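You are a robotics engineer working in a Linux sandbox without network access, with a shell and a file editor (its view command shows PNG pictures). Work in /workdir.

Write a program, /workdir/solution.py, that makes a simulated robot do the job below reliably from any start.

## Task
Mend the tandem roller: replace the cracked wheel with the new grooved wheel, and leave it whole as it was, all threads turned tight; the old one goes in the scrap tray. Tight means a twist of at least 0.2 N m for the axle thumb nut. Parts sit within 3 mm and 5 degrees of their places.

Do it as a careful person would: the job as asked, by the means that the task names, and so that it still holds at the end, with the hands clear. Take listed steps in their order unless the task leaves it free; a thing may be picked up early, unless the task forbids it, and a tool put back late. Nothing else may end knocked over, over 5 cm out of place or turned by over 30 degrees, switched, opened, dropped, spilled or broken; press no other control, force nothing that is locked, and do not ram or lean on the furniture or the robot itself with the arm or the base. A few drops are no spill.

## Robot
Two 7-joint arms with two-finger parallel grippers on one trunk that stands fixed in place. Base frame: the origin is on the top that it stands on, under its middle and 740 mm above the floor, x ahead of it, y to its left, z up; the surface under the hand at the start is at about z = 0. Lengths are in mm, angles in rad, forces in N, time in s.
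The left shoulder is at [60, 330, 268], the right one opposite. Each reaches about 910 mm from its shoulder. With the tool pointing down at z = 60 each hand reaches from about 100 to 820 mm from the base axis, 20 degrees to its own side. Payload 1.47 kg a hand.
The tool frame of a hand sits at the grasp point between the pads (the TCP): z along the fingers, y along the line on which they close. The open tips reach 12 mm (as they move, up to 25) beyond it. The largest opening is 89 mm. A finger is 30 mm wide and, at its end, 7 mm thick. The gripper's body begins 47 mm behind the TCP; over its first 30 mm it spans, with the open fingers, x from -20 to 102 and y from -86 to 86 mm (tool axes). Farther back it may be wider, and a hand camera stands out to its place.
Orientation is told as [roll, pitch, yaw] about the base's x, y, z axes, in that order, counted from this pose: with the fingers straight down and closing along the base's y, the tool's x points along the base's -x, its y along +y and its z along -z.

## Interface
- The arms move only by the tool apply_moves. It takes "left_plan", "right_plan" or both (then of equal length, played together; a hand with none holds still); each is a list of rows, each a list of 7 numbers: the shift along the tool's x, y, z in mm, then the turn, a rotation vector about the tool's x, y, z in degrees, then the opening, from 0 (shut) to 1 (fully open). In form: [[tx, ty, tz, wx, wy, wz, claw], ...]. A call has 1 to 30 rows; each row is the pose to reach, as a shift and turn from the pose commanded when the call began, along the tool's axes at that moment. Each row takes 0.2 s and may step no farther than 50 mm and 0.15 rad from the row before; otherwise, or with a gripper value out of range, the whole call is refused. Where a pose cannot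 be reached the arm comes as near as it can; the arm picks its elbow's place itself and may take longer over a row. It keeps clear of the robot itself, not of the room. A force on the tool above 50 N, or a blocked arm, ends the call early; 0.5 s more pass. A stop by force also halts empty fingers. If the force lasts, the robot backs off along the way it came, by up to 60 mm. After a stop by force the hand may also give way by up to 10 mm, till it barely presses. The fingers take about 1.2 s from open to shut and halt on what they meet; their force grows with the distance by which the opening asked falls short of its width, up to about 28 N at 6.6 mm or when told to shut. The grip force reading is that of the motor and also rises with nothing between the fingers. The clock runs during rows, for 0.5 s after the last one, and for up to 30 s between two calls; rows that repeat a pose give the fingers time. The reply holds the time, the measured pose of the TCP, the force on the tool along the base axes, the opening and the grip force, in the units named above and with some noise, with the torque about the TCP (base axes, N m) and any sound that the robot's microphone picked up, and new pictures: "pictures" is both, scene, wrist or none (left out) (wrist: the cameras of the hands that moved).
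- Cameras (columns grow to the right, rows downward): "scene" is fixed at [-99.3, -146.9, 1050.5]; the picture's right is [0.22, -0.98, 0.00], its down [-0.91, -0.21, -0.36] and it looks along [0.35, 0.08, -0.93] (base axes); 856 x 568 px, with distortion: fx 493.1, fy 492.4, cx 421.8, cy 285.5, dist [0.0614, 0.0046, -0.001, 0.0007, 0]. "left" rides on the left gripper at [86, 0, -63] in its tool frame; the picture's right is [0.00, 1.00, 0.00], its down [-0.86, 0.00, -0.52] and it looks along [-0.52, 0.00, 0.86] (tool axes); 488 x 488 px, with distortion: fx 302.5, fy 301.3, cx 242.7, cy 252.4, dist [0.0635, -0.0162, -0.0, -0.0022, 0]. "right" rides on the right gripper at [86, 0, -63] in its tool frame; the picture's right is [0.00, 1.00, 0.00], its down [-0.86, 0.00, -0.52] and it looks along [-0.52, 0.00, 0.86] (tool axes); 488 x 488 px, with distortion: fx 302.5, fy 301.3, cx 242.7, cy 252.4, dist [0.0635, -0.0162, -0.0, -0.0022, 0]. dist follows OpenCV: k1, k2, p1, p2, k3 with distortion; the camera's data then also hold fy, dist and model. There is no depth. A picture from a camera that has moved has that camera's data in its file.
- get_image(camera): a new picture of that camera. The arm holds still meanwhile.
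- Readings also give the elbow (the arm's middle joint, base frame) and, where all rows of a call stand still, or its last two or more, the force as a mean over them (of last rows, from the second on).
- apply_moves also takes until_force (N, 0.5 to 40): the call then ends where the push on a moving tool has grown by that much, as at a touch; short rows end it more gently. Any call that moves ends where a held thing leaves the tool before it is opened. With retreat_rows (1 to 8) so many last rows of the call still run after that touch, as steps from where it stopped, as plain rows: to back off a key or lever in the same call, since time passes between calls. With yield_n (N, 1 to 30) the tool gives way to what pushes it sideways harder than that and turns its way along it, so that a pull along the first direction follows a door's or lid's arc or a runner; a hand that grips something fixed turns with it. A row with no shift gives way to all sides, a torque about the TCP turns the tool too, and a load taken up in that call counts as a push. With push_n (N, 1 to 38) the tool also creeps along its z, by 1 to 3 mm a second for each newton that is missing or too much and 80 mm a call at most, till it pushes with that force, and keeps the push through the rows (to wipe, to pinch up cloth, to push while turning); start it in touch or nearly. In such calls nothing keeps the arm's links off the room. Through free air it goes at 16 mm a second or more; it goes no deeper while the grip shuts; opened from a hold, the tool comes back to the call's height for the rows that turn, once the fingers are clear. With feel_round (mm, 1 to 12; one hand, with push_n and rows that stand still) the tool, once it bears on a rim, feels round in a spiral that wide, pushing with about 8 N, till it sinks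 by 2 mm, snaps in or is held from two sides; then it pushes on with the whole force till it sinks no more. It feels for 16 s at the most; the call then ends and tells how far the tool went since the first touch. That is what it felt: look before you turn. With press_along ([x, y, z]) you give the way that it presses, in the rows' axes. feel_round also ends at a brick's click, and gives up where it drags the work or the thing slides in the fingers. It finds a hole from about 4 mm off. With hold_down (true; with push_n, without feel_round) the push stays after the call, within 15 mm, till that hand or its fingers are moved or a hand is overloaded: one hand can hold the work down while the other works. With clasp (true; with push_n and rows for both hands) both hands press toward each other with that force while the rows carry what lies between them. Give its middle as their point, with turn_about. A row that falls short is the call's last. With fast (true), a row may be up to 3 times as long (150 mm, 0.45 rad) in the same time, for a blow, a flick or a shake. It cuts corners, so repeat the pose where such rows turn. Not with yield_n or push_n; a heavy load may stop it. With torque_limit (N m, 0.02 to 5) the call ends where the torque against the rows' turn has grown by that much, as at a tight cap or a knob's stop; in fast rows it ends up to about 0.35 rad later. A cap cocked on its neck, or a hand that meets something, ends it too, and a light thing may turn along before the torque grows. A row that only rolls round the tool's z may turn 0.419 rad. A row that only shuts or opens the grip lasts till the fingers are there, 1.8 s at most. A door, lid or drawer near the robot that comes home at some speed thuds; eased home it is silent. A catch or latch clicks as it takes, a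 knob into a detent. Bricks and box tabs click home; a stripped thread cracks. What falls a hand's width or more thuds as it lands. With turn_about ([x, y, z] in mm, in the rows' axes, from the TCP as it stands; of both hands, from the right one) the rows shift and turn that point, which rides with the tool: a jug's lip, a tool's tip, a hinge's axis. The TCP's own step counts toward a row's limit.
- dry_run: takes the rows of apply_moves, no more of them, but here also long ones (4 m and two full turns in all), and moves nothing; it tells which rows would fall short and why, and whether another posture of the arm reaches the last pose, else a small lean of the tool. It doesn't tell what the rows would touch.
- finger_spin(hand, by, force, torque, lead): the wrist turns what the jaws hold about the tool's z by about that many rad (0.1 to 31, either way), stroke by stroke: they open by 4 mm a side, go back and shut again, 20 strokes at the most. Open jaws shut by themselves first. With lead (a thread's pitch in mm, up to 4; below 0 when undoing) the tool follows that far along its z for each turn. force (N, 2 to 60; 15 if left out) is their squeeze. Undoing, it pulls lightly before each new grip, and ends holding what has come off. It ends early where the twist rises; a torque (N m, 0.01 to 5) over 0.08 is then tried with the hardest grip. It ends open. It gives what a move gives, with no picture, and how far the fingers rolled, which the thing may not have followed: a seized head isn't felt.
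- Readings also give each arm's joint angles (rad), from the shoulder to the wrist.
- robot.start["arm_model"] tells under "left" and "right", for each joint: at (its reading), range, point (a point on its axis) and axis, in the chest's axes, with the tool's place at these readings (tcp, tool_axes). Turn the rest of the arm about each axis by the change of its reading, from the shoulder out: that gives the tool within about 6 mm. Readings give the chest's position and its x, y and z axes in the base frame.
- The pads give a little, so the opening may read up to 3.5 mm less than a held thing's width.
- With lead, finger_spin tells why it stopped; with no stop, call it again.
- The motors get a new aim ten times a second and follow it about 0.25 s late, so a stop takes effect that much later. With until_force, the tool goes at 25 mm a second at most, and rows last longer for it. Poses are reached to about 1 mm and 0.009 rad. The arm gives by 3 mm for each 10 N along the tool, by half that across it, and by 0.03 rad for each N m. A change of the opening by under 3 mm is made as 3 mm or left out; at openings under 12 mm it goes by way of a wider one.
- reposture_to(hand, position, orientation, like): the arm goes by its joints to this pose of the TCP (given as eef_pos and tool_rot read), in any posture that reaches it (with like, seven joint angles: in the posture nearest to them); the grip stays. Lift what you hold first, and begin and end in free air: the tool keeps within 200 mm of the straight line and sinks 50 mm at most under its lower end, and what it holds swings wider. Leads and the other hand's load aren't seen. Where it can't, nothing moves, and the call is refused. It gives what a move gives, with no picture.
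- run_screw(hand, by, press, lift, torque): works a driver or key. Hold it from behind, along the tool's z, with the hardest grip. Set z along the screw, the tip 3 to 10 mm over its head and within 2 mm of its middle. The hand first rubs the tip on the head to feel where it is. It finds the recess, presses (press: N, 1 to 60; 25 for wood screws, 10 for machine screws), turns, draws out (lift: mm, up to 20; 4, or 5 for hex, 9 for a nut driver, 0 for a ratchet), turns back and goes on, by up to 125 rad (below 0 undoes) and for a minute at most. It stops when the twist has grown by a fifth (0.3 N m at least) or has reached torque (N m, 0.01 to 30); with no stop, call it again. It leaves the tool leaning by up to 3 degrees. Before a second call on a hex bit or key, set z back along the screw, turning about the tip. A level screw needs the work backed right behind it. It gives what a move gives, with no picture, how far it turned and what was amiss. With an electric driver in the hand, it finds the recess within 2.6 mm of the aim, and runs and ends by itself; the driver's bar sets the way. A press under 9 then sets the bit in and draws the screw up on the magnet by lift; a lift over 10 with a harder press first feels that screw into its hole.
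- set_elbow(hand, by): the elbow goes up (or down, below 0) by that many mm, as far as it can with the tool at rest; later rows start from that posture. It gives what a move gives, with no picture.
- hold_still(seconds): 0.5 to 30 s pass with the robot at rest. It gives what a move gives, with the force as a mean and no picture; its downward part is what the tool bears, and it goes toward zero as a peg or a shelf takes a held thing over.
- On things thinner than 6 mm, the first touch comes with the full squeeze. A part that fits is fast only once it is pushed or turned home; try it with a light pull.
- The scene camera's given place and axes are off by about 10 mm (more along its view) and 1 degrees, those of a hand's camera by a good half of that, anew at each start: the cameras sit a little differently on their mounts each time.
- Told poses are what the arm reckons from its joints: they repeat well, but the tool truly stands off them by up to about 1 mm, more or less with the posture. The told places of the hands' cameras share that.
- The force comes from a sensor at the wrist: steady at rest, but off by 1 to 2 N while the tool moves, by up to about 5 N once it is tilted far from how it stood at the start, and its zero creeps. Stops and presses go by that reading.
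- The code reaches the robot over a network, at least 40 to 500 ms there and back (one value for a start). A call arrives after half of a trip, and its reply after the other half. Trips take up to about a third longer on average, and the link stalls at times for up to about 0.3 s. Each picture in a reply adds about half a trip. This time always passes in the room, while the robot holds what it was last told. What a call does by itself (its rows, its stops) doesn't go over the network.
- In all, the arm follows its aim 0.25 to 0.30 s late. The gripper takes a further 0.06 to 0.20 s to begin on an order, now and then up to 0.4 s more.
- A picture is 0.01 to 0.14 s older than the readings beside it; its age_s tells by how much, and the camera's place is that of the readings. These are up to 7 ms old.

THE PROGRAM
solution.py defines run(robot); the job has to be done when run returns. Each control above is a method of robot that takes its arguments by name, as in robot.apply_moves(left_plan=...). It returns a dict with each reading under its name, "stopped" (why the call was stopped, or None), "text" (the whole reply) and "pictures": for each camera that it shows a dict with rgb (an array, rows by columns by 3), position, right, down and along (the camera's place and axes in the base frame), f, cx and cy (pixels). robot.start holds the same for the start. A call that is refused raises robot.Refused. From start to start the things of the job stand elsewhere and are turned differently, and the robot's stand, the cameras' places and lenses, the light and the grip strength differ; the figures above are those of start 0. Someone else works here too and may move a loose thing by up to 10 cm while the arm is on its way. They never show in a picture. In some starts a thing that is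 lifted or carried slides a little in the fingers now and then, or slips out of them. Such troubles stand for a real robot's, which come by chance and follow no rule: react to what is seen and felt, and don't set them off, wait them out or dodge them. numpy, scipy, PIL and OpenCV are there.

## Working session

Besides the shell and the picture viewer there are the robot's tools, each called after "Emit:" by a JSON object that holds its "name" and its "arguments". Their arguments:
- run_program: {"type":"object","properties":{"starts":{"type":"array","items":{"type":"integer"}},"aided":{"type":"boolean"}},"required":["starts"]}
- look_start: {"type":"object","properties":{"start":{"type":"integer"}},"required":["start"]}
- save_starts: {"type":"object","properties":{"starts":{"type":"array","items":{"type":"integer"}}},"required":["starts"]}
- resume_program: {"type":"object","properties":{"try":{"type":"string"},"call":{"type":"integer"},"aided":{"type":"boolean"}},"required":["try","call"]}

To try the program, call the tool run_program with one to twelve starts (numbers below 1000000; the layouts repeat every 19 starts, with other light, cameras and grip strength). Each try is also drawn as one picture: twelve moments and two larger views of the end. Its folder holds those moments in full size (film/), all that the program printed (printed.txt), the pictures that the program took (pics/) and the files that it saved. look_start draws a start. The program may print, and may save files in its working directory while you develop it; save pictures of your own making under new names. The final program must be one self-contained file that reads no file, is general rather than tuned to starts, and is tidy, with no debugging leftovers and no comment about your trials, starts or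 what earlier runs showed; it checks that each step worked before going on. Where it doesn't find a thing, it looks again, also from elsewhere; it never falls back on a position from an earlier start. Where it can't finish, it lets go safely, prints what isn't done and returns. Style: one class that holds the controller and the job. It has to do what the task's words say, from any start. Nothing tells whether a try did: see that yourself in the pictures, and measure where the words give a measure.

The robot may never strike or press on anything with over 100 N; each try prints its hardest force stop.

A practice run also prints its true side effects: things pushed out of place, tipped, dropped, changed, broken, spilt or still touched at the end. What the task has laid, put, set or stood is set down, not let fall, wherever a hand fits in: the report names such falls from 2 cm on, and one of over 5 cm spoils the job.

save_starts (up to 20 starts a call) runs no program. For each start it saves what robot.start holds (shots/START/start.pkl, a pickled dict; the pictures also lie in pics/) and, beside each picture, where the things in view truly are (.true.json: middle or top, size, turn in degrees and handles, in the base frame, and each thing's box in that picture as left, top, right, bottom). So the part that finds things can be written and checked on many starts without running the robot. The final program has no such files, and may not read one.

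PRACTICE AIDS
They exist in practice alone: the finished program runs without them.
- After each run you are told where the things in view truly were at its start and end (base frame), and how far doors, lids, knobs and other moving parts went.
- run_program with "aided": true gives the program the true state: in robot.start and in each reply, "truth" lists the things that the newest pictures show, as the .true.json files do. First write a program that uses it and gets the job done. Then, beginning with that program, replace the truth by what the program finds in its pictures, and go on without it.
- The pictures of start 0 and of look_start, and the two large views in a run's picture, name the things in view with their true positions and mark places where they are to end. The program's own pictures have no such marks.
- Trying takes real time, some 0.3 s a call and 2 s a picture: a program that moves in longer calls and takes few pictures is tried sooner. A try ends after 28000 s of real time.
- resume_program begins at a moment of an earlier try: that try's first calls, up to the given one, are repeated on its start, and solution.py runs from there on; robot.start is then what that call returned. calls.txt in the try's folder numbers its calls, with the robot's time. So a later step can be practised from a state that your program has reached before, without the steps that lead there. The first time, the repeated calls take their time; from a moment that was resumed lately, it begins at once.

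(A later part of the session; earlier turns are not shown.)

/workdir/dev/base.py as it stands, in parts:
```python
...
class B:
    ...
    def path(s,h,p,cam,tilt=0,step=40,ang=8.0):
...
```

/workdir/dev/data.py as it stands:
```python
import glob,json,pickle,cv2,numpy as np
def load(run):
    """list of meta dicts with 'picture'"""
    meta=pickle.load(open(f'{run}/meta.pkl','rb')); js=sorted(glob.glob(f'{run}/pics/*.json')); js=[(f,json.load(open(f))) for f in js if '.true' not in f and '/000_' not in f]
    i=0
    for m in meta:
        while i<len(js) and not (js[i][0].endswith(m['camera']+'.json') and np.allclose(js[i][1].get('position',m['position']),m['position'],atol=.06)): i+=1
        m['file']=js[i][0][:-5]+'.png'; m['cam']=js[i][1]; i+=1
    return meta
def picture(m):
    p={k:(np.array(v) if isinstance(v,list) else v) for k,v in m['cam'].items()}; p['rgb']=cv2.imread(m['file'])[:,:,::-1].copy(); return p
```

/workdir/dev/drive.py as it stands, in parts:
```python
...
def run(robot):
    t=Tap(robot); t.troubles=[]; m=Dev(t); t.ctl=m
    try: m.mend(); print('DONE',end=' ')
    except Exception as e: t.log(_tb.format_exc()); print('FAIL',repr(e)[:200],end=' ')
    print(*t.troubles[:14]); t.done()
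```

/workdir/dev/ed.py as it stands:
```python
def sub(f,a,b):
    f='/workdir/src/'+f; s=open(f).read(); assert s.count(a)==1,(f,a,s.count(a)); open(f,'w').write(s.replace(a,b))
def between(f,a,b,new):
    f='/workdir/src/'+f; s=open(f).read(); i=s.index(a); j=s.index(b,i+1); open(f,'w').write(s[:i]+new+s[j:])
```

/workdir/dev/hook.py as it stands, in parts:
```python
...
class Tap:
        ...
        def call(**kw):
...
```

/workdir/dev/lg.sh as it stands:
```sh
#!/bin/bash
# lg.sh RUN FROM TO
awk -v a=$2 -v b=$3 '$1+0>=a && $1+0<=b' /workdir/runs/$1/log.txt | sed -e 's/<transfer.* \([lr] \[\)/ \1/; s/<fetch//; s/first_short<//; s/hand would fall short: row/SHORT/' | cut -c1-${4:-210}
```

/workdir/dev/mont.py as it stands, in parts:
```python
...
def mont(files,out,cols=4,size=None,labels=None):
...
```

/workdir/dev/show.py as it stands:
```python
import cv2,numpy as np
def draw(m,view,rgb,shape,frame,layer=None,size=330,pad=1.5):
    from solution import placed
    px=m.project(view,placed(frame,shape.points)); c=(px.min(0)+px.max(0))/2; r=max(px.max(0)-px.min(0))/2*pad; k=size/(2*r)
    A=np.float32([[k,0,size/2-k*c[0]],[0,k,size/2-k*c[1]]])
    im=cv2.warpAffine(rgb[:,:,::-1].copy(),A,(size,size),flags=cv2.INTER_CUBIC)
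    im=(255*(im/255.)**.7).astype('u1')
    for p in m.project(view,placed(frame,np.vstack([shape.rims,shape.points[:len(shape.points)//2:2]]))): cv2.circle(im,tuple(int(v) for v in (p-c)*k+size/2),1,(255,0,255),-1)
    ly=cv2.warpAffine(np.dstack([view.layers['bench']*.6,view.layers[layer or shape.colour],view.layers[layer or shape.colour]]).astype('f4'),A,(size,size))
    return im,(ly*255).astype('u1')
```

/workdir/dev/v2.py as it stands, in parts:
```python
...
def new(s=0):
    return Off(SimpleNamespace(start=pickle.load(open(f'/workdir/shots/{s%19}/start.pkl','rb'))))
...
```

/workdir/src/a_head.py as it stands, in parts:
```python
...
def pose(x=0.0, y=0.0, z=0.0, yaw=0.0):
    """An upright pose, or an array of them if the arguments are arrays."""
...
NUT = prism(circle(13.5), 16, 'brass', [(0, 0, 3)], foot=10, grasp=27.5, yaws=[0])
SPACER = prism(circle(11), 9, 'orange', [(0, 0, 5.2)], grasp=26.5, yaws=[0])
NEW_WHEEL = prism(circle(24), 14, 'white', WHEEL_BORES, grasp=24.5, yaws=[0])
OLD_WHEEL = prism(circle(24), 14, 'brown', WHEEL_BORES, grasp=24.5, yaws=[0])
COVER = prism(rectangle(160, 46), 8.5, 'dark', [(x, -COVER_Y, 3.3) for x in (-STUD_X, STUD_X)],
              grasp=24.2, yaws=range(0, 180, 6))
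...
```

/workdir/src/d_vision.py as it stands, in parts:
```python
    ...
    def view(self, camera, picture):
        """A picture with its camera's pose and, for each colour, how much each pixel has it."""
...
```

Emit:
{"name": "run_program", "arguments": {"starts": [5,18,12,14,8,13,7,16], "aided": true}}

```text
start 5: the program ran to its end; ended at 591 s after 407 calls; force stops 0; side effects: none; picture: runs/016_start5/film.png
truly, at the start (base frame, mm): grooved wheel middle [296.0, 436.0, 7.0], turned 127.0 degrees; grooved wheel middle [185.0, 211.0, 13.0], turned -90.0 degrees; carriage cover middle [193.0, 250.0, 34.0], turned -90.0 degrees; axle thumb nut middle [185.0, 289.0, 45.0], turned -90.0 degrees; axle thumb nut middle [185.0, 211.0, 45.0], turned -90.0 degrees; cracked wheel middle [185.0, 289.0, 13.0], turned -90.0 degrees; scrap tray top [170.0, -50.0, 4.0], turned -90.0 degrees; leaflet middle [523.0, 240.0, 133.0], turned -97.0 degrees; short offcut middle [805.0, 4.0, 422.0], turned 88.0 degrees; scrap tray middle [170.0, -50.0, 15.0], turned -90.0 degrees; short offcut middle [870.0, 16.0, 422.0], turned 89.0 degrees; tandem roller carriage middle [193.0, 250.0, 24.0], turned -90.0 degrees
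truly, at the end (base frame, mm): grooved wheel middle [296.0, 436.0, 7.0], turned 127.0 degrees; spacer collar middle [186.0, 289.0, 25.0], turned -90.0 degrees; grooved wheel middle [186.0, 211.0, 13.0], turned -90.0 degrees; spacer collar middle [186.0, 211.0, 25.0], turned -90.0 degrees; carriage cover middle [285.0, 91.0, 4.0], turned -180.0 degrees; axle thumb nut middle [285.0, 250.0, 8.0], turned -30.0 degrees; axle thumb nut middle [285.0, 170.0, 8.0], turned 31.0 degrees; cracked wheel middle [186.0, 289.0, 13.0], turned -90.0 degrees; scrap tray top [170.0, -50.0, 4.0], turned -90.0 degrees; tandem roller carriage middle [194.0, 250.0, 24.0], turned -90.0 degrees; scrap tray middle [170.0, -50.0, 15.0], turned -90.0 degrees; leaflet middle [523.0, 240.0, 133.0], turned -97.0 degrees
FAIL RuntimeError('spacer: the hand cannot get at it') 335:spacer:the hand cannot get at it 349:spacer:the hand cannot get at it 363:spacer:the hand cannot get at it 377:spacer:the hand cannot get at it 391:spacer:the hand cannot get at it 405:spacer:the hand cannot get at it

start 18: the program ran to its end; ended at 467 s after 395 calls; force stops 0; side effects: none; picture: runs/016_start18/film.png
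truly, at the start (base frame, mm): grooved wheel middle [185.0, 211.0, 13.0], turned -90.0 degrees; carriage cover middle [193.0, 250.0, 34.0], turned -90.0 degrees; axle thumb nut middle [185.0, 289.0, 45.0], turned -90.0 degrees; axle thumb nut middle [185.0, 211.0, 45.0], turned -90.0 degrees; cracked wheel middle [185.0, 289.0, 13.0], turned -90.0 degrees; scrap tray top [170.0, -50.0, 4.0], turned -90.0 degrees; leaflet middle [469.0, 329.0, 133.0], turned -78.0 degrees; scrap tray middle [170.0, -50.0, 15.0], turned -90.0 degrees; tandem roller carriage middle [193.0, 250.0, 24.0], turned -90.0 degrees
truly, at the end (base frame, mm): grooved wheel middle [139.0, 586.0, 7.0], turned 158.0 degrees; spacer collar middle [185.0, 289.0, 25.0], turned -90.0 degrees; grooved wheel middle [185.0, 210.0, 13.0], turned -90.0 degrees; spacer collar middle [185.0, 210.0, 25.0], turned -90.0 degrees; carriage cover middle [304.0, 109.0, 4.0], turned -90.0 degrees; axle thumb nut middle [285.0, 250.0, 8.0], turned -118.0 degrees; axle thumb nut middle [205.0, 109.0, 8.0], turned -51.0 degrees; cracked wheel middle [185.0, 289.0, 13.0], turned -90.0 degrees; scrap tray top [170.0, -50.0, 4.0], turned -90.0 degrees; tandem roller carriage middle [193.0, 249.0, 24.0], turned -90.0 degrees; leaflet middle [469.0, 329.0, 133.0], turned -78.0 degrees; scrap tray middle [170.0, -50.0, 15.0], turned -90.0 degrees
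FAIL RuntimeError('spacer: the hand cannot get at it') 323:spacer:the hand cannot get at it 337:spacer:the hand cannot get at it 351:spacer:the hand cannot get at it 365:spacer:the hand cannot get at it 379:spacer:the hand cannot get at it 393:spacer:the hand cannot get at it

start 12: the program ran to its end; ended at 665 s after 476 calls; force stops 0; side effects: none; picture: runs/016_start12/film.png
truly, at the start (base frame, mm): grooved wheel middle [143.0, -9.0, 7.0], turned 161.0 degrees; grooved wheel middle [489.0, -65.0, 13.0], turned 0.0 degrees; carriage cover middle [450.0, -57.0, 34.0], turned 0.0 degrees; axle thumb nut middle [411.0, -65.0, 45.0], turned 0.0 degrees; axle thumb nut middle [489.0, -65.0, 45.0], turned 0.0 degrees; cracked wheel middle [411.0, -65.0, 13.0], turned 0.0 degrees; scrap tray top [750.0, -80.0, 4.0], turned 0.0 degrees; leaflet middle [585.0, 208.0, 133.0], turned 19.0 degrees; tandem roller carriage middle [450.0, -57.0, 24.0], turned 0.0 degrees
truly, at the end (base frame, mm): grooved wheel middle [411.0, -64.0, 13.0], turned 70.0 degrees; grooved wheel middle [489.0, -65.0, 13.0], turned -1.0 degrees; carriage cover middle [449.0, -57.0, 33.0], turned 0.0 degrees; axle thumb nut middle [411.0, -64.0, 45.0], turned -38.0 degrees; axle thumb nut middle [489.0, -65.0, 45.0], turned -38.0 degrees; cracked wheel middle [737.0, -79.0, 11.0], turned 179.0 degrees; scrap tray top [750.0, -80.0, 4.0], turned 0.0 degrees; tandem roller carriage middle [450.0, -57.0, 24.0], turned 0.0 degrees; leaflet middle [585.0, 208.0, 133.0], turned 19.0 degrees; scrap tray middle [750.0, -80.0, 15.0], turned 0.0 degrees; short offcut middle [696.0, 555.0, 422.0], turned 178.0 degrees; short offcut middle [684.0, 620.0, 422.0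], turned 179.0 degrees; short offcut middle [696.0, 685.0, 422.0], turned -177.0 degrees
DONE tw0.36 tw0.31

start 14: the program ran to its end; ended at 783 s after 480 calls; force stops 0; side effects: none; picture: runs/016_start14/film.png
truly, at the start (base frame, mm): grooved wheel middle [188.0, -94.0, 7.0], turned -79.0 degrees; grooved wheel middle [389.0, -65.0, 13.0], turned 0.0 degrees; carriage cover middle [350.0, -57.0, 34.0], turned 0.0 degrees; axle thumb nut middle [311.0, -65.0, 45.0], turned 0.0 degrees; axle thumb nut middle [389.0, -65.0, 45.0], turned 0.0 degrees; cracked wheel middle [311.0, -65.0, 13.0], turned 0.0 degrees; scrap tray top [650.0, -80.0, 4.0], turned 0.0 degrees; leaflet middle [481.0, 155.0, 133.0], turned 8.0 degrees; tandem roller carriage middle [350.0, -57.0, 24.0], turned 0.0 degrees; scrap tray middle [650.0, -80.0, 15.0], turned 0.0 degrees
truly, at the end (base frame, mm): grooved wheel middle [389.0, -65.0, 13.0], turned 1.0 degrees; carriage cover middle [350.0, -57.0, 33.0], turned 0.0 degrees; axle thumb nut middle [311.0, -65.0, 45.0], turned -99.0 degrees; axle thumb nut middle [389.0, -65.0, 45.0], turned -35.0 degrees; cracked wheel middle [651.0, -79.0, 11.0], turned -179.0 degrees; scrap tray top [650.0, -80.0, 4.0], turned 0.0 degrees; tandem roller carriage middle [350.0, -57.0, 24.0], turned 0.0 degrees; leaflet middle [481.0, 155.0, 133.0], turned 8.0 degrees; short offcut middle [596.0, 555.0, 422.0], turned 178.0 degrees; scrap tray middle [650.0, -80.0, 15.0], turned 0.0 degrees; short offcut middle [584.0, 620.0, 422.0], turned 179.0 degrees
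DONE tw0.30 tw0.33

start 8: the program ran to its end; ended at 185 s after 149 calls; force stops 0; side effects: none; picture: runs/016_start8/film.png
truly, at the start (base frame, mm): grooved wheel middle [767.0, 147.0, 7.0], turned -7.0 degrees; grooved wheel middle [511.0, 65.0, 13.0], turned 180.0 degrees; carriage cover middle [550.0, 57.0, 34.0], turned 180.0 degrees; axle thumb nut middle [589.0, 65.0, 45.0], turned 180.0 degrees; axle thumb nut middle [511.0, 65.0, 45.0], turned 180.0 degrees; cracked wheel middle [589.0, 65.0, 13.0], turned 180.0 degrees; scrap tray top [250.0, 80.0, 4.0], turned 180.0 degrees; leaflet middle [555.0, -172.0, 133.0], turned -173.0 degrees; scrap tray middle [250.0, 80.0, 15.0], turned 180.0 degrees; tandem roller carriage middle [550.0, 57.0, 24.0], turned 180.0 degrees
truly, at the end (base frame, mm): grooved wheel middle [767.0, 147.0, 7.0], turned -7.0 degrees; grooved wheel middle [510.0, 64.0, 13.0], turned 180.0 degrees; carriage cover middle [549.0, 56.0, 34.0], turned 180.0 degrees; axle thumb nut middle [577.0, 97.0, 11.0], turned -122.0 degrees; axle thumb nut middle [510.0, 64.0, 45.0], turned 180.0 degrees; cracked wheel middle [589.0, 64.0, 13.0], turned -180.0 degrees; scrap tray top [250.0, 80.0, 4.0], turned 180.0 degrees; tandem roller carriage middle [549.0, 56.0, 24.0], turned 180.0 degrees; short offcut middle [304.0, -555.0, 422.0], turned -2.0 degrees; leaflet middle [555.0, -172.0, 133.0], turned -173.0 degrees; scrap tray middle [250.0, 80.0, 15.0], turned 180.0 degrees
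FAIL RuntimeError('thumb nut: the hand cannot get at it') 131:thumb nut:the thumb nut left the fingers 139:thumb nut:the hand cannot get at it 141:thumb nut:the hand cannot get at it 143:thumb nut:the hand cannot get at it 145:thumb nut:the hand cannot get at it 147:thumb nut:the hand cannot get at it

start 13: the program ran to its end; ended at 381 s after 280 calls; force stops 0; side effects: none; picture: runs/016_start13/film.png
truly, at the start (base frame, mm): grooved wheel middle [729.0, -6.0, 7.0], turned -125.0 degrees; grooved wheel middle [511.0, 65.0, 13.0], turned 180.0 degrees; carriage cover middle [550.0, 57.0, 34.0], turned 180.0 degrees; axle thumb nut middle [589.0, 65.0, 45.0], turned 180.0 degrees; axle thumb nut middle [511.0, 65.0, 45.0], turned 180.0 degrees; cracked wheel middle [589.0, 65.0, 13.0], turned 180.0 degrees; scrap tray top [250.0, 80.0, 4.0], turned 180.0 degrees; leaflet middle [660.0, -200.0, 133.0], turned 167.0 degrees; tandem roller carriage middle [550.0, 57.0, 24.0], turned 180.0 degrees; scrap tray middle [250.0, 80.0, 15.0], turned 180.0 degrees
truly, at the end (base frame, mm): grooved wheel middle [729.0, -6.0, 7.0], turned -125.0 degrees; spacer collar middle [410.0, 84.0, 5.0], turned 91.0 degrees; grooved wheel middle [510.0, 65.0, 13.0], turned -180.0 degrees; spacer collar middle [510.0, 65.0, 25.0], turned -180.0 degrees; carriage cover middle [629.0, 204.0, 4.0], turned -90.0 degrees; axle thumb nut middle [550.0, 145.0, 8.0], turned -122.0 degrees; axle thumb nut middle [469.0, 143.0, 8.0], turned -54.0 degrees; cracked wheel middle [274.0, 64.0, 11.0], turned 176.0 degrees; scrap tray top [250.0, 80.0, 4.0], turned 180.0 degrees; scrap tray middle [250.0, 80.0, 15.0], turned 180.0 degrees; short offcut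 middle [304.0, -555.0, 422.0], turned -2.0 degrees; tandem roller carriage middle [550.0, 57.0, 24.0], turned -180.0 degrees
FAIL RuntimeError('cracked wheel: the hand cannot get at it') 255:cracked wheel:the cracked wheel left the fingers 267:cracked wheel:the hand cannot get at it 270:cracked wheel:the hand cannot get at it 273:cracked wheel:the hand cannot get at it 276:cracked wheel:the hand cannot get at it 278:cracked wheel:the hand cannot get at it

start 7: the program ran to its end; ended at 919 s after 603 calls; force stops 0; side effects: none; picture: runs/016_start7/film.png
truly, at the start (base frame, mm): grooved wheel middle [609.0, -55.0, 7.0], turned 27.0 degrees; grooved wheel middle [511.0, 65.0, 13.0], turned 180.0 degrees; carriage cover middle [550.0, 57.0, 34.0], turned 180.0 degrees; axle thumb nut middle [589.0, 65.0, 45.0], turned 180.0 degrees; axle thumb nut middle [511.0, 65.0, 45.0], turned 180.0 degrees; cracked wheel middle [589.0, 65.0, 13.0], turned 180.0 degrees; scrap tray top [250.0, 80.0, 4.0], turned 180.0 degrees; leaflet middle [674.0, -222.0, 133.0], turned -175.0 degrees; tandem roller carriage middle [550.0, 57.0, 24.0], turned 180.0 degrees; scrap tray middle [250.0, 80.0, 15.0], turned 180.0 degrees
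truly, at the end (base frame, mm): grooved wheel middle [589.0, 65.0, 13.0], turned 122.0 degrees; spacer collar middle [589.0, 66.0, 25.0], turned -74.0 degrees; grooved wheel middle [511.0, 66.0, 13.0], turned -180.0 degrees; carriage cover middle [551.0, 58.0, 33.0], turned 180.0 degrees; axle thumb nut middle [589.0, 65.0, 45.0], turned -84.0 degrees; axle thumb nut middle [551.0, 145.0, 8.0], turned -105.0 degrees; cracked wheel middle [251.0, 79.0, 11.0], turned -180.0 degrees; scrap tray top [250.0, 80.0, 4.0], turned 180.0 degrees; tandem roller carriage middle [550.0, 57.0, 24.0], turned 180.0 degrees; short offcut middle [304.0, -555.0, 422.0], turned -2.0 degrees; scrap tray middle [250.0, 80.0, 15.0], turned 180.0 degrees; leaflet middle [674.0, -222.0, 133.0], turned -175.0 degrees
FAIL RuntimeError('thumb nut: it slid in the fingers') 150:thumb nut:it is not in its place on the roller 156:thumb nut:it is not in its place on the roller tw0.26 466:thumb nut:it slid in the fingers 494:thumb nut:it slid in the fingers 520:thumb nut:it slid in the fingers 548:thumb nut:it slid in the fingers 574:thumb nut:it slid in the fingers 601:thumb nut:it slid in the fingers

start 16: the program ran to its end; ended at 824 s after 625 calls; force stops 0; side effects: none; picture: runs/016_start16/film.png
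truly, at the start (base frame, mm): grooved wheel middle [429.0, 26.0, 7.0], turned 86.0 degrees; grooved wheel middle [589.0, -65.0, 13.0], turned 0.0 degrees; carriage cover middle [550.0, -57.0, 34.0], turned 0.0 degrees; axle thumb nut middle [511.0, -65.0, 45.0], turned 0.0 degrees; axle thumb nut middle [589.0, -65.0, 45.0], turned 0.0 degrees; cracked wheel middle [511.0, -65.0, 13.0], turned 0.0 degrees; scrap tray top [850.0, -80.0, 4.0], turned 0.0 degrees; leaflet middle [610.0, 181.0, 133.0], turned -4.0 degrees; tandem roller carriage middle [550.0, -57.0, 24.0], turned 0.0 degrees
truly, at the end (base frame, mm): grooved wheel middle [511.0, -65.0, 13.0], turned 43.0 degrees; grooved wheel middle [589.0, -65.0, 13.0], turned -1.0 degrees; carriage cover middle [550.0, -57.0, 34.0], turned 0.0 degrees; axle thumb nut middle [511.0, -65.0, 45.0], turned -40.0 degrees; axle thumb nut middle [555.0, -137.0, 8.0], turned 1.0 degrees; cracked wheel middle [834.0, -82.0, 11.0], turned 91.0 degrees; scrap tray top [850.0, -80.0, 4.0], turned 0.0 degrees; tandem roller carriage middle [550.0, -57.0, 24.0], turned 0.0 degrees; leaflet middle [610.0, 181.0, 133.0], turned -4.0 degrees; scrap tray middle [850.0, -80.0, 15.0], turned 0.0 degrees; short offcut middle [796.0, 555.0, 422.0], turned 178.0 degrees; short offcut middle [784.0, 620.0, 422.0], turned 179.0 degrees
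FAIL RuntimeError('thumb nut: the thumb nut left the fingers') 197:thumb nut:the thumb nut left the fingers 338:spacer:the spacer left the fingers tw0.32 488:thumb nut:it slid in the fingers 514:thumb nut:it slid in the fingers 542:thumb nut:it slid in the fingers 572:thumb nut:it slid in the fingers 602:thumb nut:it slid in the fingers 623:thumb nut:the thumb nut left the fingers
```

```bash
cd /workdir
for r in 8 13 16 7; do echo "== $r"; grep -B1 -A3 "left the tool\|not in its place" runs/016_start$r/log.txt | grep -v " pic \|^--" | sed -e 's/ q \[[^]]*\]//; s/; the commanded.*//; s/apply_ //' | cut -c1-170 | head -24; done
```

```text
== 8
129 170.8 dry first_short<route<travel<lay
130 172.7 follow<travel<lay<park l [554.3, 135.1, 85.4] yaw 92.8 lean 0.5 F [0.1, -0.4, 0.3] Tz -0.01 w 0.0 g 19.3 stopped in row 5 (left hand): the held thing left the t
131 174.3 hold_s follow<travel<lay<park l [554.2, 135.1, 85.4] yaw 92.8 lean 0.3 F [0.1, -0.4, 0.2] Tz -0.01 w 0.0 g 20.9
131 174.3 ## TROUBLE thumb nut the thumb nut left the fingers
== 13
253 356.8 dry first_short<route<travel<lay
254 360.1 follow<travel<lay<scrap l [247.9, 79.7, 73.7] yaw 89.8 lean 0.4 F [0.0, 0.1, 0.4] Tz 0.02 w 31.7 g 1.1 stopped in row 11 (left hand): the held thing left the to
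255 361.7 hold_s follow<travel<lay<scrap l [247.9, 79.7, 73.7] yaw 89.7 lean 0.4 F [0.2, 0.1, 0.3] Tz 0.02 w 0.0 g 16.5
255 361.7 ## TROUBLE cracked wheel the cracked wheel left the fingers
== 16
195 293.9 dry first_short<route<travel<lay
196 296.1 follow<travel<lay<park r [606.3, -96.1, 88.1] yaw 135.2 lean 0.1 F [-0.3, 0.5, -0.2] Tz -0.01 w 0.0 g 19.4 stopped in row 6 (right hand): the held thing left th
197 297.8 hold_s follow<travel<lay<park r [606.3, -96.1, 88.0] yaw 135.4 lean 0.2 F [-0.1, 0.4, -0.3] Tz -0.01 w 0.0 g 21.0
197 297.8 ## TROUBLE thumb nut the thumb nut left the fingers
336 460.4 dry first_short<route<travel<mount_part
337 462.1 follow<travel<mount_part<transfer r [476.9, -133.4, 68.2] yaw 57.5 lean 0.2 F [-0.3, -0.1, -1.0] Tz -0.01 w 0.0 g 17.0 stopped in row 4 (right hand): the held t
338 463.8 hold_s follow<travel<mount_part<transfer r [477.2, -133.4, 68.1] yaw 57.6 lean 0.2 F [-0.2, 0.6, -0.9] Tz -0.01 w 0.0 g 16.8
338 463.8 ## TROUBLE spacer the spacer left the fingers
621 819.6 dry first_short<route<travel<mount_part
622 821.4 follow<travel<mount_part<transfer r [565.5, -117.1, 91.3] yaw 60.6 lean 0.2 F [0.2, 0.2, -0.8] Tz 0.0 w 0.0 g 20.1 stopped in row 5 (right hand): the held thing
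623 823.0 hold_s follow<travel<mount_part<transfer r [565.5, -117.0, 91.2] yaw 60.6 lean 0.2 F [0.2, 0.5, -0.7] Tz -0.01 w 0.0 g 23.2
623 823.0 ## TROUBLE thumb nut the thumb nut left the fingers
== 7
150 222.2    truth grooved[512.0, 65.0, 13.0]y180.0t0 carriag[551.0, 57.0, 34.0]y-180.0t0 axle th[512.0, 65.0, 45.0]y-180.0t0
150 222.2 ## TROUBLE thumb nut it is not in its place on the roller
152 222.2 ## all grooved[609.0, -55.0, 7.0]t0 grooved[512.0, 65.0, 13.0]t0 carriag[551.0, 57.0, 34.0]t0 axle th[551.0, 146.0, 8.0]t0 axle th[512.0, 65.0, 45.0]t0 cracked[
156 225.4    truth grooved[512.0, 65.0, 13.0]y180.0t0 carriag[551.0, 57.0, 34.0]y-180.0t0 axle th[512.0, 65.0, 45.0]y-180.0t0
156 225.4 ## TROUBLE thumb nut it is not in its place on the roller
158 225.4 ## all grooved[609.0, -55.0, 7.0]t0 grooved[512.0, 65.0, 13.0]t0 carriag[551.0, 57.0, 34.0]t0 axle th[551.0, 146.0, 8.0]t0 axle th[512.0, 65.0, 45.0]t0 cracked[
```

```bash
cd /workdir && for r in 8 13 16 7; do echo "== $r"; grep -A3 "TROUBLE.*\(left the\|not in its\)" runs/016_start$r/log.txt | grep "## all" | cut -c1-330; done; for r in 7 16; do grep -A1 "## grip" runs/016_start$r/log.txt | grep -v "^--" | cut -d' ' -f1,3- | tail -14 | sed -e 's/grooved[^ ]* [^ ]* [^ ]*//; s/carriag[^ ]* [^ ]* [^ ]*//; s/spacer [^ ]* [^ ]* [^ ]*//' | paste - - | cut -c1-150; done; dev/lg.sh 016_start5 322 335 260 | cut -c1-230 | head -14
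```

```text
== 8
133 174.3 ## all grooved[767.0, 147.0, 7.0]t0 spacer [589.0, 64.0, 25.0]t0 grooved[510.0, 64.0, 13.0]t0 spacer [510.0, 64.0, 25.0]t0 carriag[549.0, 56.0, 34.0]t0 axle th[577.0, 97.0, 11.0]t41 axle th[510.0, 64.0, 45.0]t0 cracked[589.0, 64.0, 13.0]t0 tandem [549.0, 56.0, 24.0]t0 scrap t[250.0, 80.0, 15.0]t0
== 13
257 361.7 ## all grooved[729.0, -6.0, 7.0]t0 spacer [410.0, 84.0, 5.0]t0 grooved[510.0, 65.0, 13.0]t0 spacer [510.0, 65.0, 25.0]t0 carriag[629.0, 204.0, 4.0]t0 axle th[550.0, 145.0, 8.0]t0 axle th[469.0, 143.0, 8.0]t0 cracked[248.0, 80.0, 11.0]t0 scrap t[250.0, 80.0, 15.0]t0 tandem [550.0, 57.0, 24.0]t0
== 16
199 297.8 ## all grooved[429.0, 26.0, 7.0]t0 grooved[589.0, -65.0, 13.0]t0 carriag[550.0, -57.0, 34.0]t0 axle th[550.0, -145.0, 8.0]t0 axle th[589.0, -66.0, 65.0]t0 cracked[511.0, -65.0, 13.0]t0 tandem [550.0, -57.0, 24.0]t0 scrap t[850.0, -80.0, 15.0]t0 short o[796.0, 555.0, 422.0]t0 short o[784.0, 620.0, 422.0]t0
340 463.8 ## all grooved[589.0, -65.0, 13.0]t0 carriag[550.0, -57.0, 34.0]t0 axle th[550.0, -145.0, 8.0]t0 axle th[630.0, -148.0, 8.0]t180 cracked[511.0, -65.0, 13.0]t0 tandem [550.0, -57.0, 24.0]t0 scrap t[850.0, -80.0, 15.0]t0 short o[796.0, 555.0, 422.0]t0 short o[784.0, 620.0, 422.0]t0
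625 823.0 ## all grooved[511.0, -65.0, 13.0]t0 grooved[589.0, -65.0, 13.0]t0 carriag[550.0, -57.0, 34.0]t0 axle th[511.0, -65.0, 45.0]t0 axle th[555.0, -137.0, 8.0]t180 cracked[834.0, -82.0, 11.0]t0 tandem [550.0, -57.0, 24.0]t0 scrap t[850.0, -80.0, 15.0]t0 short o[796.0, 555.0, 422.0]t0 short o[784.0, 620.0, 422.0]t0
== 7
152 222.2 ## all grooved[609.0, -55.0, 7.0]t0 grooved[512.0, 65.0, 13.0]t0 carriag[551.0, 57.0, 34.0]t0 axle th[551.0, 146.0, 8.0]t0 axle th[512.0, 65.0, 45.0]t0 cracked[590.0, 65.0, 13.0]t0 tandem [551.0, 57.0, 24.0]t0 scrap t[250.0, 80.0, 15.0]t0
158 225.4 ## all grooved[609.0, -55.0, 7.0]t0 grooved[512.0, 65.0, 13.0]t0 carriag[551.0, 57.0, 34.0]t0 axle th[551.0, 146.0, 8.0]t0 axle th[512.0, 65.0, 45.0]t0 cracked[590.0, 65.0, 13.0]t0 tandem [551.0, 57.0, 24.0]t0 scrap t[250.0, 80.0, 15.0]t0
374 ## grip 1.17 0.72	374    truth   axle th[590.0, 66.0, 67.0]y-70.0t1
456 ## grip 0.66 0.30	456    truth   axle th[512.0, 66.0, 67.0]y45.0t0
484 ## grip -0.01 0.18	484    truth   axle th[513.0, 65.0, 66.0]y-144.0t1
510 ## grip 1.58 0.19	510    truth   axle th[513.0, 65.0, 67.0]y27.0t0
538 ## grip 0.81 0.12	538    truth   axle th[512.0, 65.0, 66.0]y-162.0t1
564 ## grip 0.79 0.22	564    truth   axle th[513.0, 65.0, 66.0]y8.0t0
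591 ## grip 2.60 0.14	591    truth   axle th[512.0, 66.0, 66.0]y179.0t1
380 ## grip 0.52 0.85	380    truth   cracked[511.0, -65.0, 13.0]y0.0t0
402 ## grip 0.54 0.93	402    truth  cracked[511.0, -65.0, 13.0]y0.0t0
478 ## grip 4.38 0.76	478    truth    axle th[587.0, -67.0, 66.0]y-91.0t180
504 ## grip 3.50 0.75	504    truth   axle th[587.0, -67.0, 66.0]y-82.0t180
532 ## grip 5.35 0.79	532    truth   axle th[589.0, -66.0, 66.0]y-74.0t180
562 ## grip 3.91 0.77	562    truth   axle th[587.0, -66.0, 66.0]y-64.0t180
592 ## grip 4.24 0.76	592    truth   axle th[587.0, -66.0, 67.0]y-55.0t180
322 546.3 apply_ follow<travel<find_cracked_wheel<mend r [185.0, 250.2, 112.2] yaw -179.7 lean 0.2 F [0.1, 0.2, -1.0] Tz 0.01 w 58.4 g 0.0 q [1.2, 0.5, 0.2, 1.7, -0.1, 1.0, -1.7]
323 546.3 pic right look<look<find_cracked_wheel<mend
323 546.3 ## wheels [0.9300000071525574, 0.0] [0.05999999865889549, 1.0]
324 546.3 dry route<choose<approach right SHORT 1, 2, 3, 4 (row 1: the arm would meet the other arm; short by 20.0 mm and 0.0 rad; no clear posture reaches the last pose from here; it does with the tool turned by [0
325 546.3 dry route<choose<approach right SHORT 10, 11, 12, 13 (row 10: the arm would meet the other arm; short by 12.0 mm and 0.017 rad; no clear posture reaches the last pose from here; it does with the tool turne
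326 546.3 dry route<choose<approach right SHORT 1, 2, 3, 4, 5, 6, 7, 8, 9, 10, 11, 12, 13, 14, 15, 16, 17, 18, 19, 20, 21, 22, 23, 24, 25, 26 (row 1: the arm would meet the other arm; short by 2.0 mm and 0.122 rad; 
327 546.3 dry route<choose<approach right SHORT 15, 16, 17, 18, 19, 20 (row 15: joint 7 at its end (1 is at the shoulder); short by 0.0 mm and 1.466 rad; another posture of the arm reaches the last pose)
328 546.3 dry route<choose<approach right SHORT 1, 2, 3, 4 (row 1: the arm would meet the other arm; short by 18.0 mm and 0.087 rad; no clear posture reaches the last pose from here; it does with the tool turned by 
329 546.3 dry route<choose<approach right SHORT 11, 12, 13, 14 (row 11: the arm would meet the other arm; short by 5.0 mm and 0.0 rad; no clear posture reaches the last pose from here; it does with the tool turned b
330 546.3 dry route<choose<approach right SHORT 1, 2, 3, 4 (row 1: the arm would meet the other arm; short by 20.0 mm and 0.087 rad; no clear posture reaches the last pose from here; it does with the tool turned by 
331 546.3 dry route<choose<approach right SHORT 11, 12, 13, 14 (row 11: the arm would meet the other arm; short by 12.0 mm and 0.017 rad; no clear posture reaches the last pose from here; it does with the tool turne
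332 546.3 dry route<choose<approach right SHORT 1, 2, 3, 4, 5, 6, 7, 8, 9, 10, 11, 12, 13, 14, 15, 16, 17, 18, 19, 20, 21, 22, 23, 24, 25, 26, 27, 28 (row 1: the arm would meet the other arm; short by 1.0 mm and 0.1
333 546.3 dry route<choose<approach right SHORT 14, 15, 16, 17, 18, 19, 20 (row 14: joint 7 at its end (1 is at the shoulder); short by 0.0 mm and 1.553 rad; another posture of the arm reaches the last pose)
334 546.3 dry route<choose<approach right SHORT 1, 2, 3, 4, 5, 6, 7, 8, 9, 10, 11, 12, 13, 14, 15, 16, 17, 18, 19, 20, 21, 22, 23, 24, 25 (row 1: the arm would meet the other arm; short by 2.0 mm and 0.122 rad; anot
```

```bash
cd /workdir && cat > dev/v4.py <<'E'
# v4.py run:call[:name] ...  crops round a thing (by truth) with its colour layer
import sys; sys.path.insert(0,'/workdir/dev')
from v2 import *; from show import draw; from mont import mont
TN={'n':('axle thumb nut',NUT),'c':('carriage cover',COVER),'s':('spacer collar',SPACER),'w':('grooved wheel',NEW_WHEEL),'o':('cracked wheel',OLD_WHEEL)}
A=[];B=[];L=[]
for a in sys.argv[1:]:
    run,n,*k=a.split(':'); s=int(run.split('start')[1]); m=new(s); meta=load('runs/'+run); x=[x for x in meta if x['n']>=int(n) and x['camera']!='scene'][0]
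    name,sh=TN[k[0] if k else 'n']; m.mount=x['mount']; p=picture(x); v=m.view(x['camera'],p)
    t=min([t for t in x['truth'] if t['name']==name],key=lambda t:norm(np.array(t['centre'][:2])-x['hand'][:2,3]))
    f=pose(*t['centre'])@pose(z=-sh.height/2)
    from types import SimpleNamespace as NS
    a_,b_=draw(m,v,p['rgb'],sh,f,pad=2.2,size=240,dots=False); A.append(a_); B.append(b_); L.append(f"{s} {x['n']} t{t['tilt']}")
    print(a,x['n'],x['where'][:40],t['centre'],t['tilt'],np.round(m.bench_tone.get(x['camera'],0),2))
mont(A+B,'v/a.png',len(A),None,L+L)
E
sed -i 's/size=330,pad=1.5):/size=330,pad=1.5,dots=True):/; s/    for p in m.project(view,placed(frame,np.vstack(\[shape.rims,shape.points\[:len(shape.points)\/\/2:2\]\]))): /    for p in m.project(view,placed(frame,np.vstack([shape.rims,shape.points[:len(shape.points)\/\/2:2]])))[:999*dots]: /' dev/show.py; python3 dev/v4.py 016_start7:150 016_start7:456 016_start7:484 016_start16:478 016_start8:135 016_start16:201
```

```text
016_start7:150 150 look<look<approach<take [512.0, 65.0, 45.0] 0 [-0.19 -0.02  5.31]
016_start7:456 456 look<look<see_grip<mount_part [512.0, 66.0, 67.0] 0 [-0.19 -0.02  5.17]
016_start7:484 484 look<look<see_grip<mount_part [513.0, 65.0, 66.0] 1 [-0.19 -0.02  5.22]
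016_start16:478 478 look<look<see_grip<mount_part [587.0, -67.0, 66.0] 180 [-0.27  0.04  5.01]
016_start8:135 139 look<look<views_round<search [577.0, 97.0, 11.0] 41 [-0.24  0.03  4.82]Traceback (most recent call last):
  File "/workdir/dev/v4.py", line 9, in <module>
    t=min([t for t in x['truth'] if t['name']==name],key=lambda t:norm(np.array(t['centre'][:2])-x['hand'][:2,3]))
ValueError: min() iterable argument is empty
```

View /workdir/v/a.png

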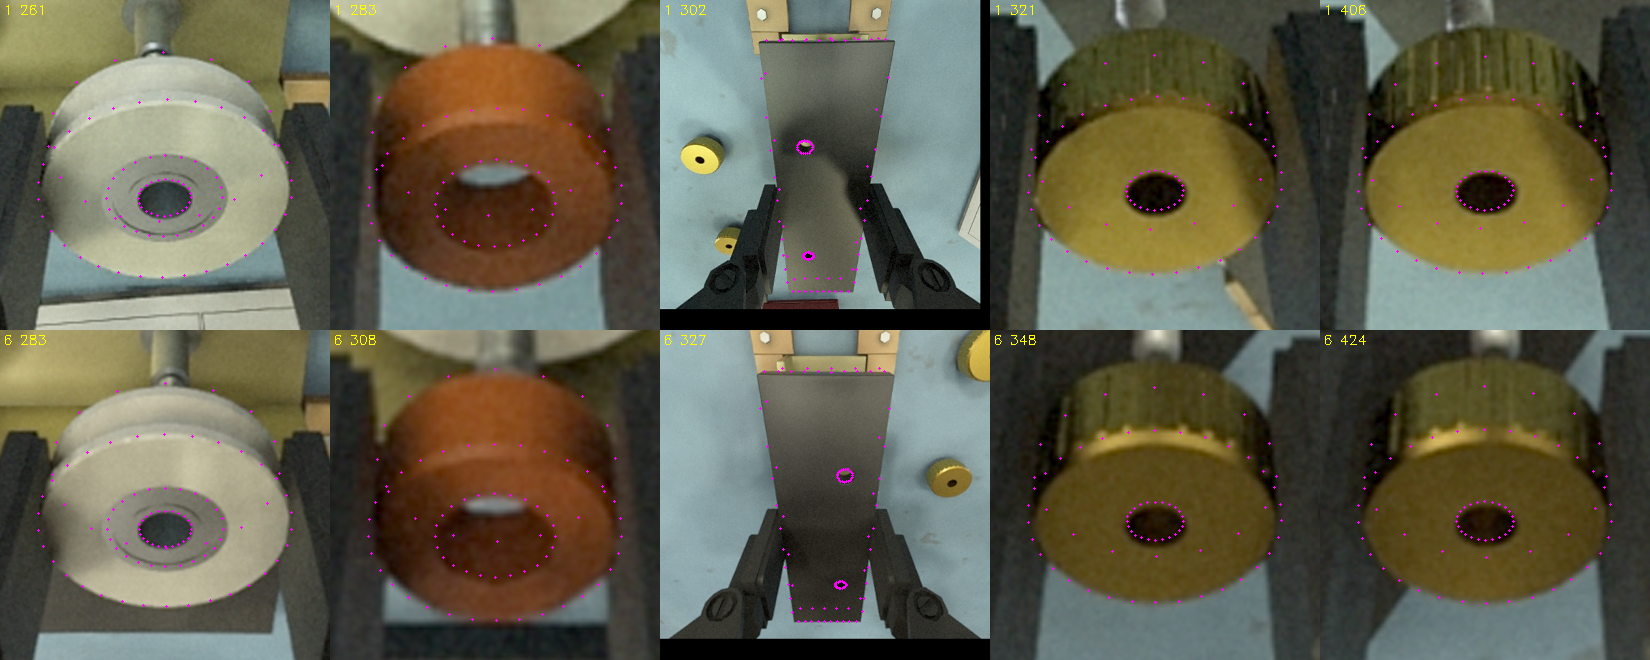

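```bash
cd /workdir && dev/lg.sh 016_start16 198 212 150 | grep -v "dry\|## all" | cut -c1-130; python3 dev/v4.py 016_start7:150 016_start7:456 016_start7:484 016_start16:478 016_start8:135 016_start16:209
```

```text
198 297.8 pic scene look<look<note<transfer
199 297.8 pic right look<look<note<transfer
200 299.6 apply_ jaws<back_off r [606.3, -96.2, 88.0] yaw 135.4 lean 0.2 F [-0.1, 0.5, -0.3] Tz -0.01 w 12.1 g 0.2 q [0.1, 0.6, 0.
201 300.5 apply_ feel<back_off r [606.3, -96.1, 90.1] yaw 135.4 lean 0.2 F [0.0, 0.3, -0.5] Tz -0.01 w 12.1 g 0.2 q [0.1, 0.6, 0.3
204 304.7 apply_ follow<travel<views_round<search r [606.2, -96.1, 170.4] yaw 23.0 lean 0.2 F [0.1, 0.4, -0.6] Tz 0.0 w 88.7 g 0.1
205 304.7 pic right look<look<views_round<search
205 304.7 ## recognise brass <609.9 -142.2 0.0 y0.0 l0.0> 1.00
205 304.7    truth grooved[589.0, -65.0, 13.0]y0.0t0 axle th[589.0, -66.0, 65.0]y73.0t0
205 304.7 ## on stud <588.3 -64.7 37.0 y0.2 l0.0> 0.00
205 304.7    truth grooved[589.0, -65.0, 13.0]y0.0t0 axle th[589.0, -66.0, 65.0]y73.0t0
208 308.2 apply_ follow<travel<approach<take r [609.9, -142.9, 87.4] yaw 93.8 lean 0.0 F [-0.1, 0.5, -0.3] Tz -0.01 w 48.8 g 0.0 q
209 308.2 pic right look<look<approach<take
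209 308.2 ## recognise brass <608.5 -140.5 0.0 y0.0 l0.0> 1.00
209 308.2    truth
210 309.8 apply_ follow<settle<take r [608.5, -139.8, 51.4] yaw 93.8 lean 0.0 F [0.0, 0.6, -0.7] Tz -0.01 w 48.8 g 0.1 q [0.1, 0.6
211 310.9 apply_ follow<settle<take r [608.5, -139.8, 51.6] yaw 93.8 lean 0.0 F [-0.1, 0.5, -0.7] Tz -0.01 w 48.8 g 0.1 q [0.1, 0.
212 312.0 apply_ follow<settle<take r [608.5, -139.8, 51.6] yaw 93.8 lean 0.0 F [-0.1, 0.7, -0.7] Tz -0.01 w 48.8 g 0.1 q [0.1, 0.
016_start7:150 150 look<look<approach<take [512.0, 65.0, 45.0] 0 [-0.19 -0.02  5.31]
016_start7:456 456 look<look<see_grip<mount_part [512.0, 66.0, 67.0] 0 [-0.19 -0.02  5.17]
016_start7:484 484 look<look<see_grip<mount_part [513.0, 65.0, 66.0] 1 [-0.19 -0.02  5.22]
016_start16:478 478 look<look<see_grip<mount_part [587.0, -67.0, 66.0] 180 [-0.27  0.04  5.01]
016_start8:135 139 look<look<views_round<search [577.0, 97.0, 11.0] 41 [-0.24  0.03  4.82]Traceback (most recent call last):
  File "/workdir/dev/v4.py", line 9, in <module>
    t=min([t for t in x['truth'] if t['name']==name],key=lambda t:norm(np.array(t['centre'][:2])-x['hand'][:2,3]))
ValueError: min() iterable argument is empty
```

View /workdir/v/a.png

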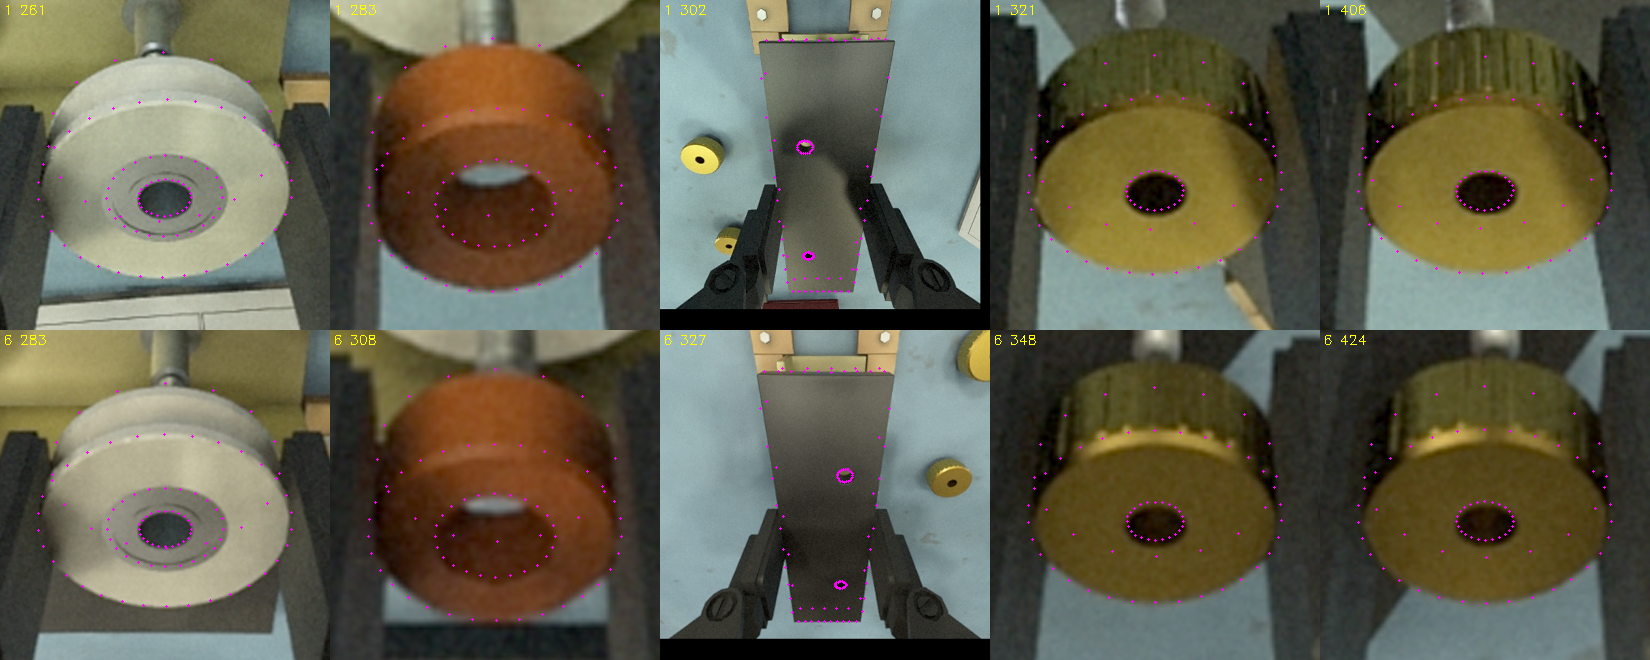

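```bash
cd /workdir && python3 - <<'E'
f='dev/v4.py'; s=open(f).read()
s=s.replace("    t=min(","    t=dict(centre=eval(k[1]),tilt='?') if len(k)>1 else min(")
open(f,'w').write(s)
E
rm v/a.png; python3 dev/v4.py 016_start7:150 016_start7:456 016_start7:484 016_start16:478 016_start8:135 "016_start16:209:n:608,-141,8" | tail -1
```

```text
016_start16:209:n:608,-141,8 209 look<look<approach<take (608, -141, 8) ? [-0.26  0.04  5.03]
```

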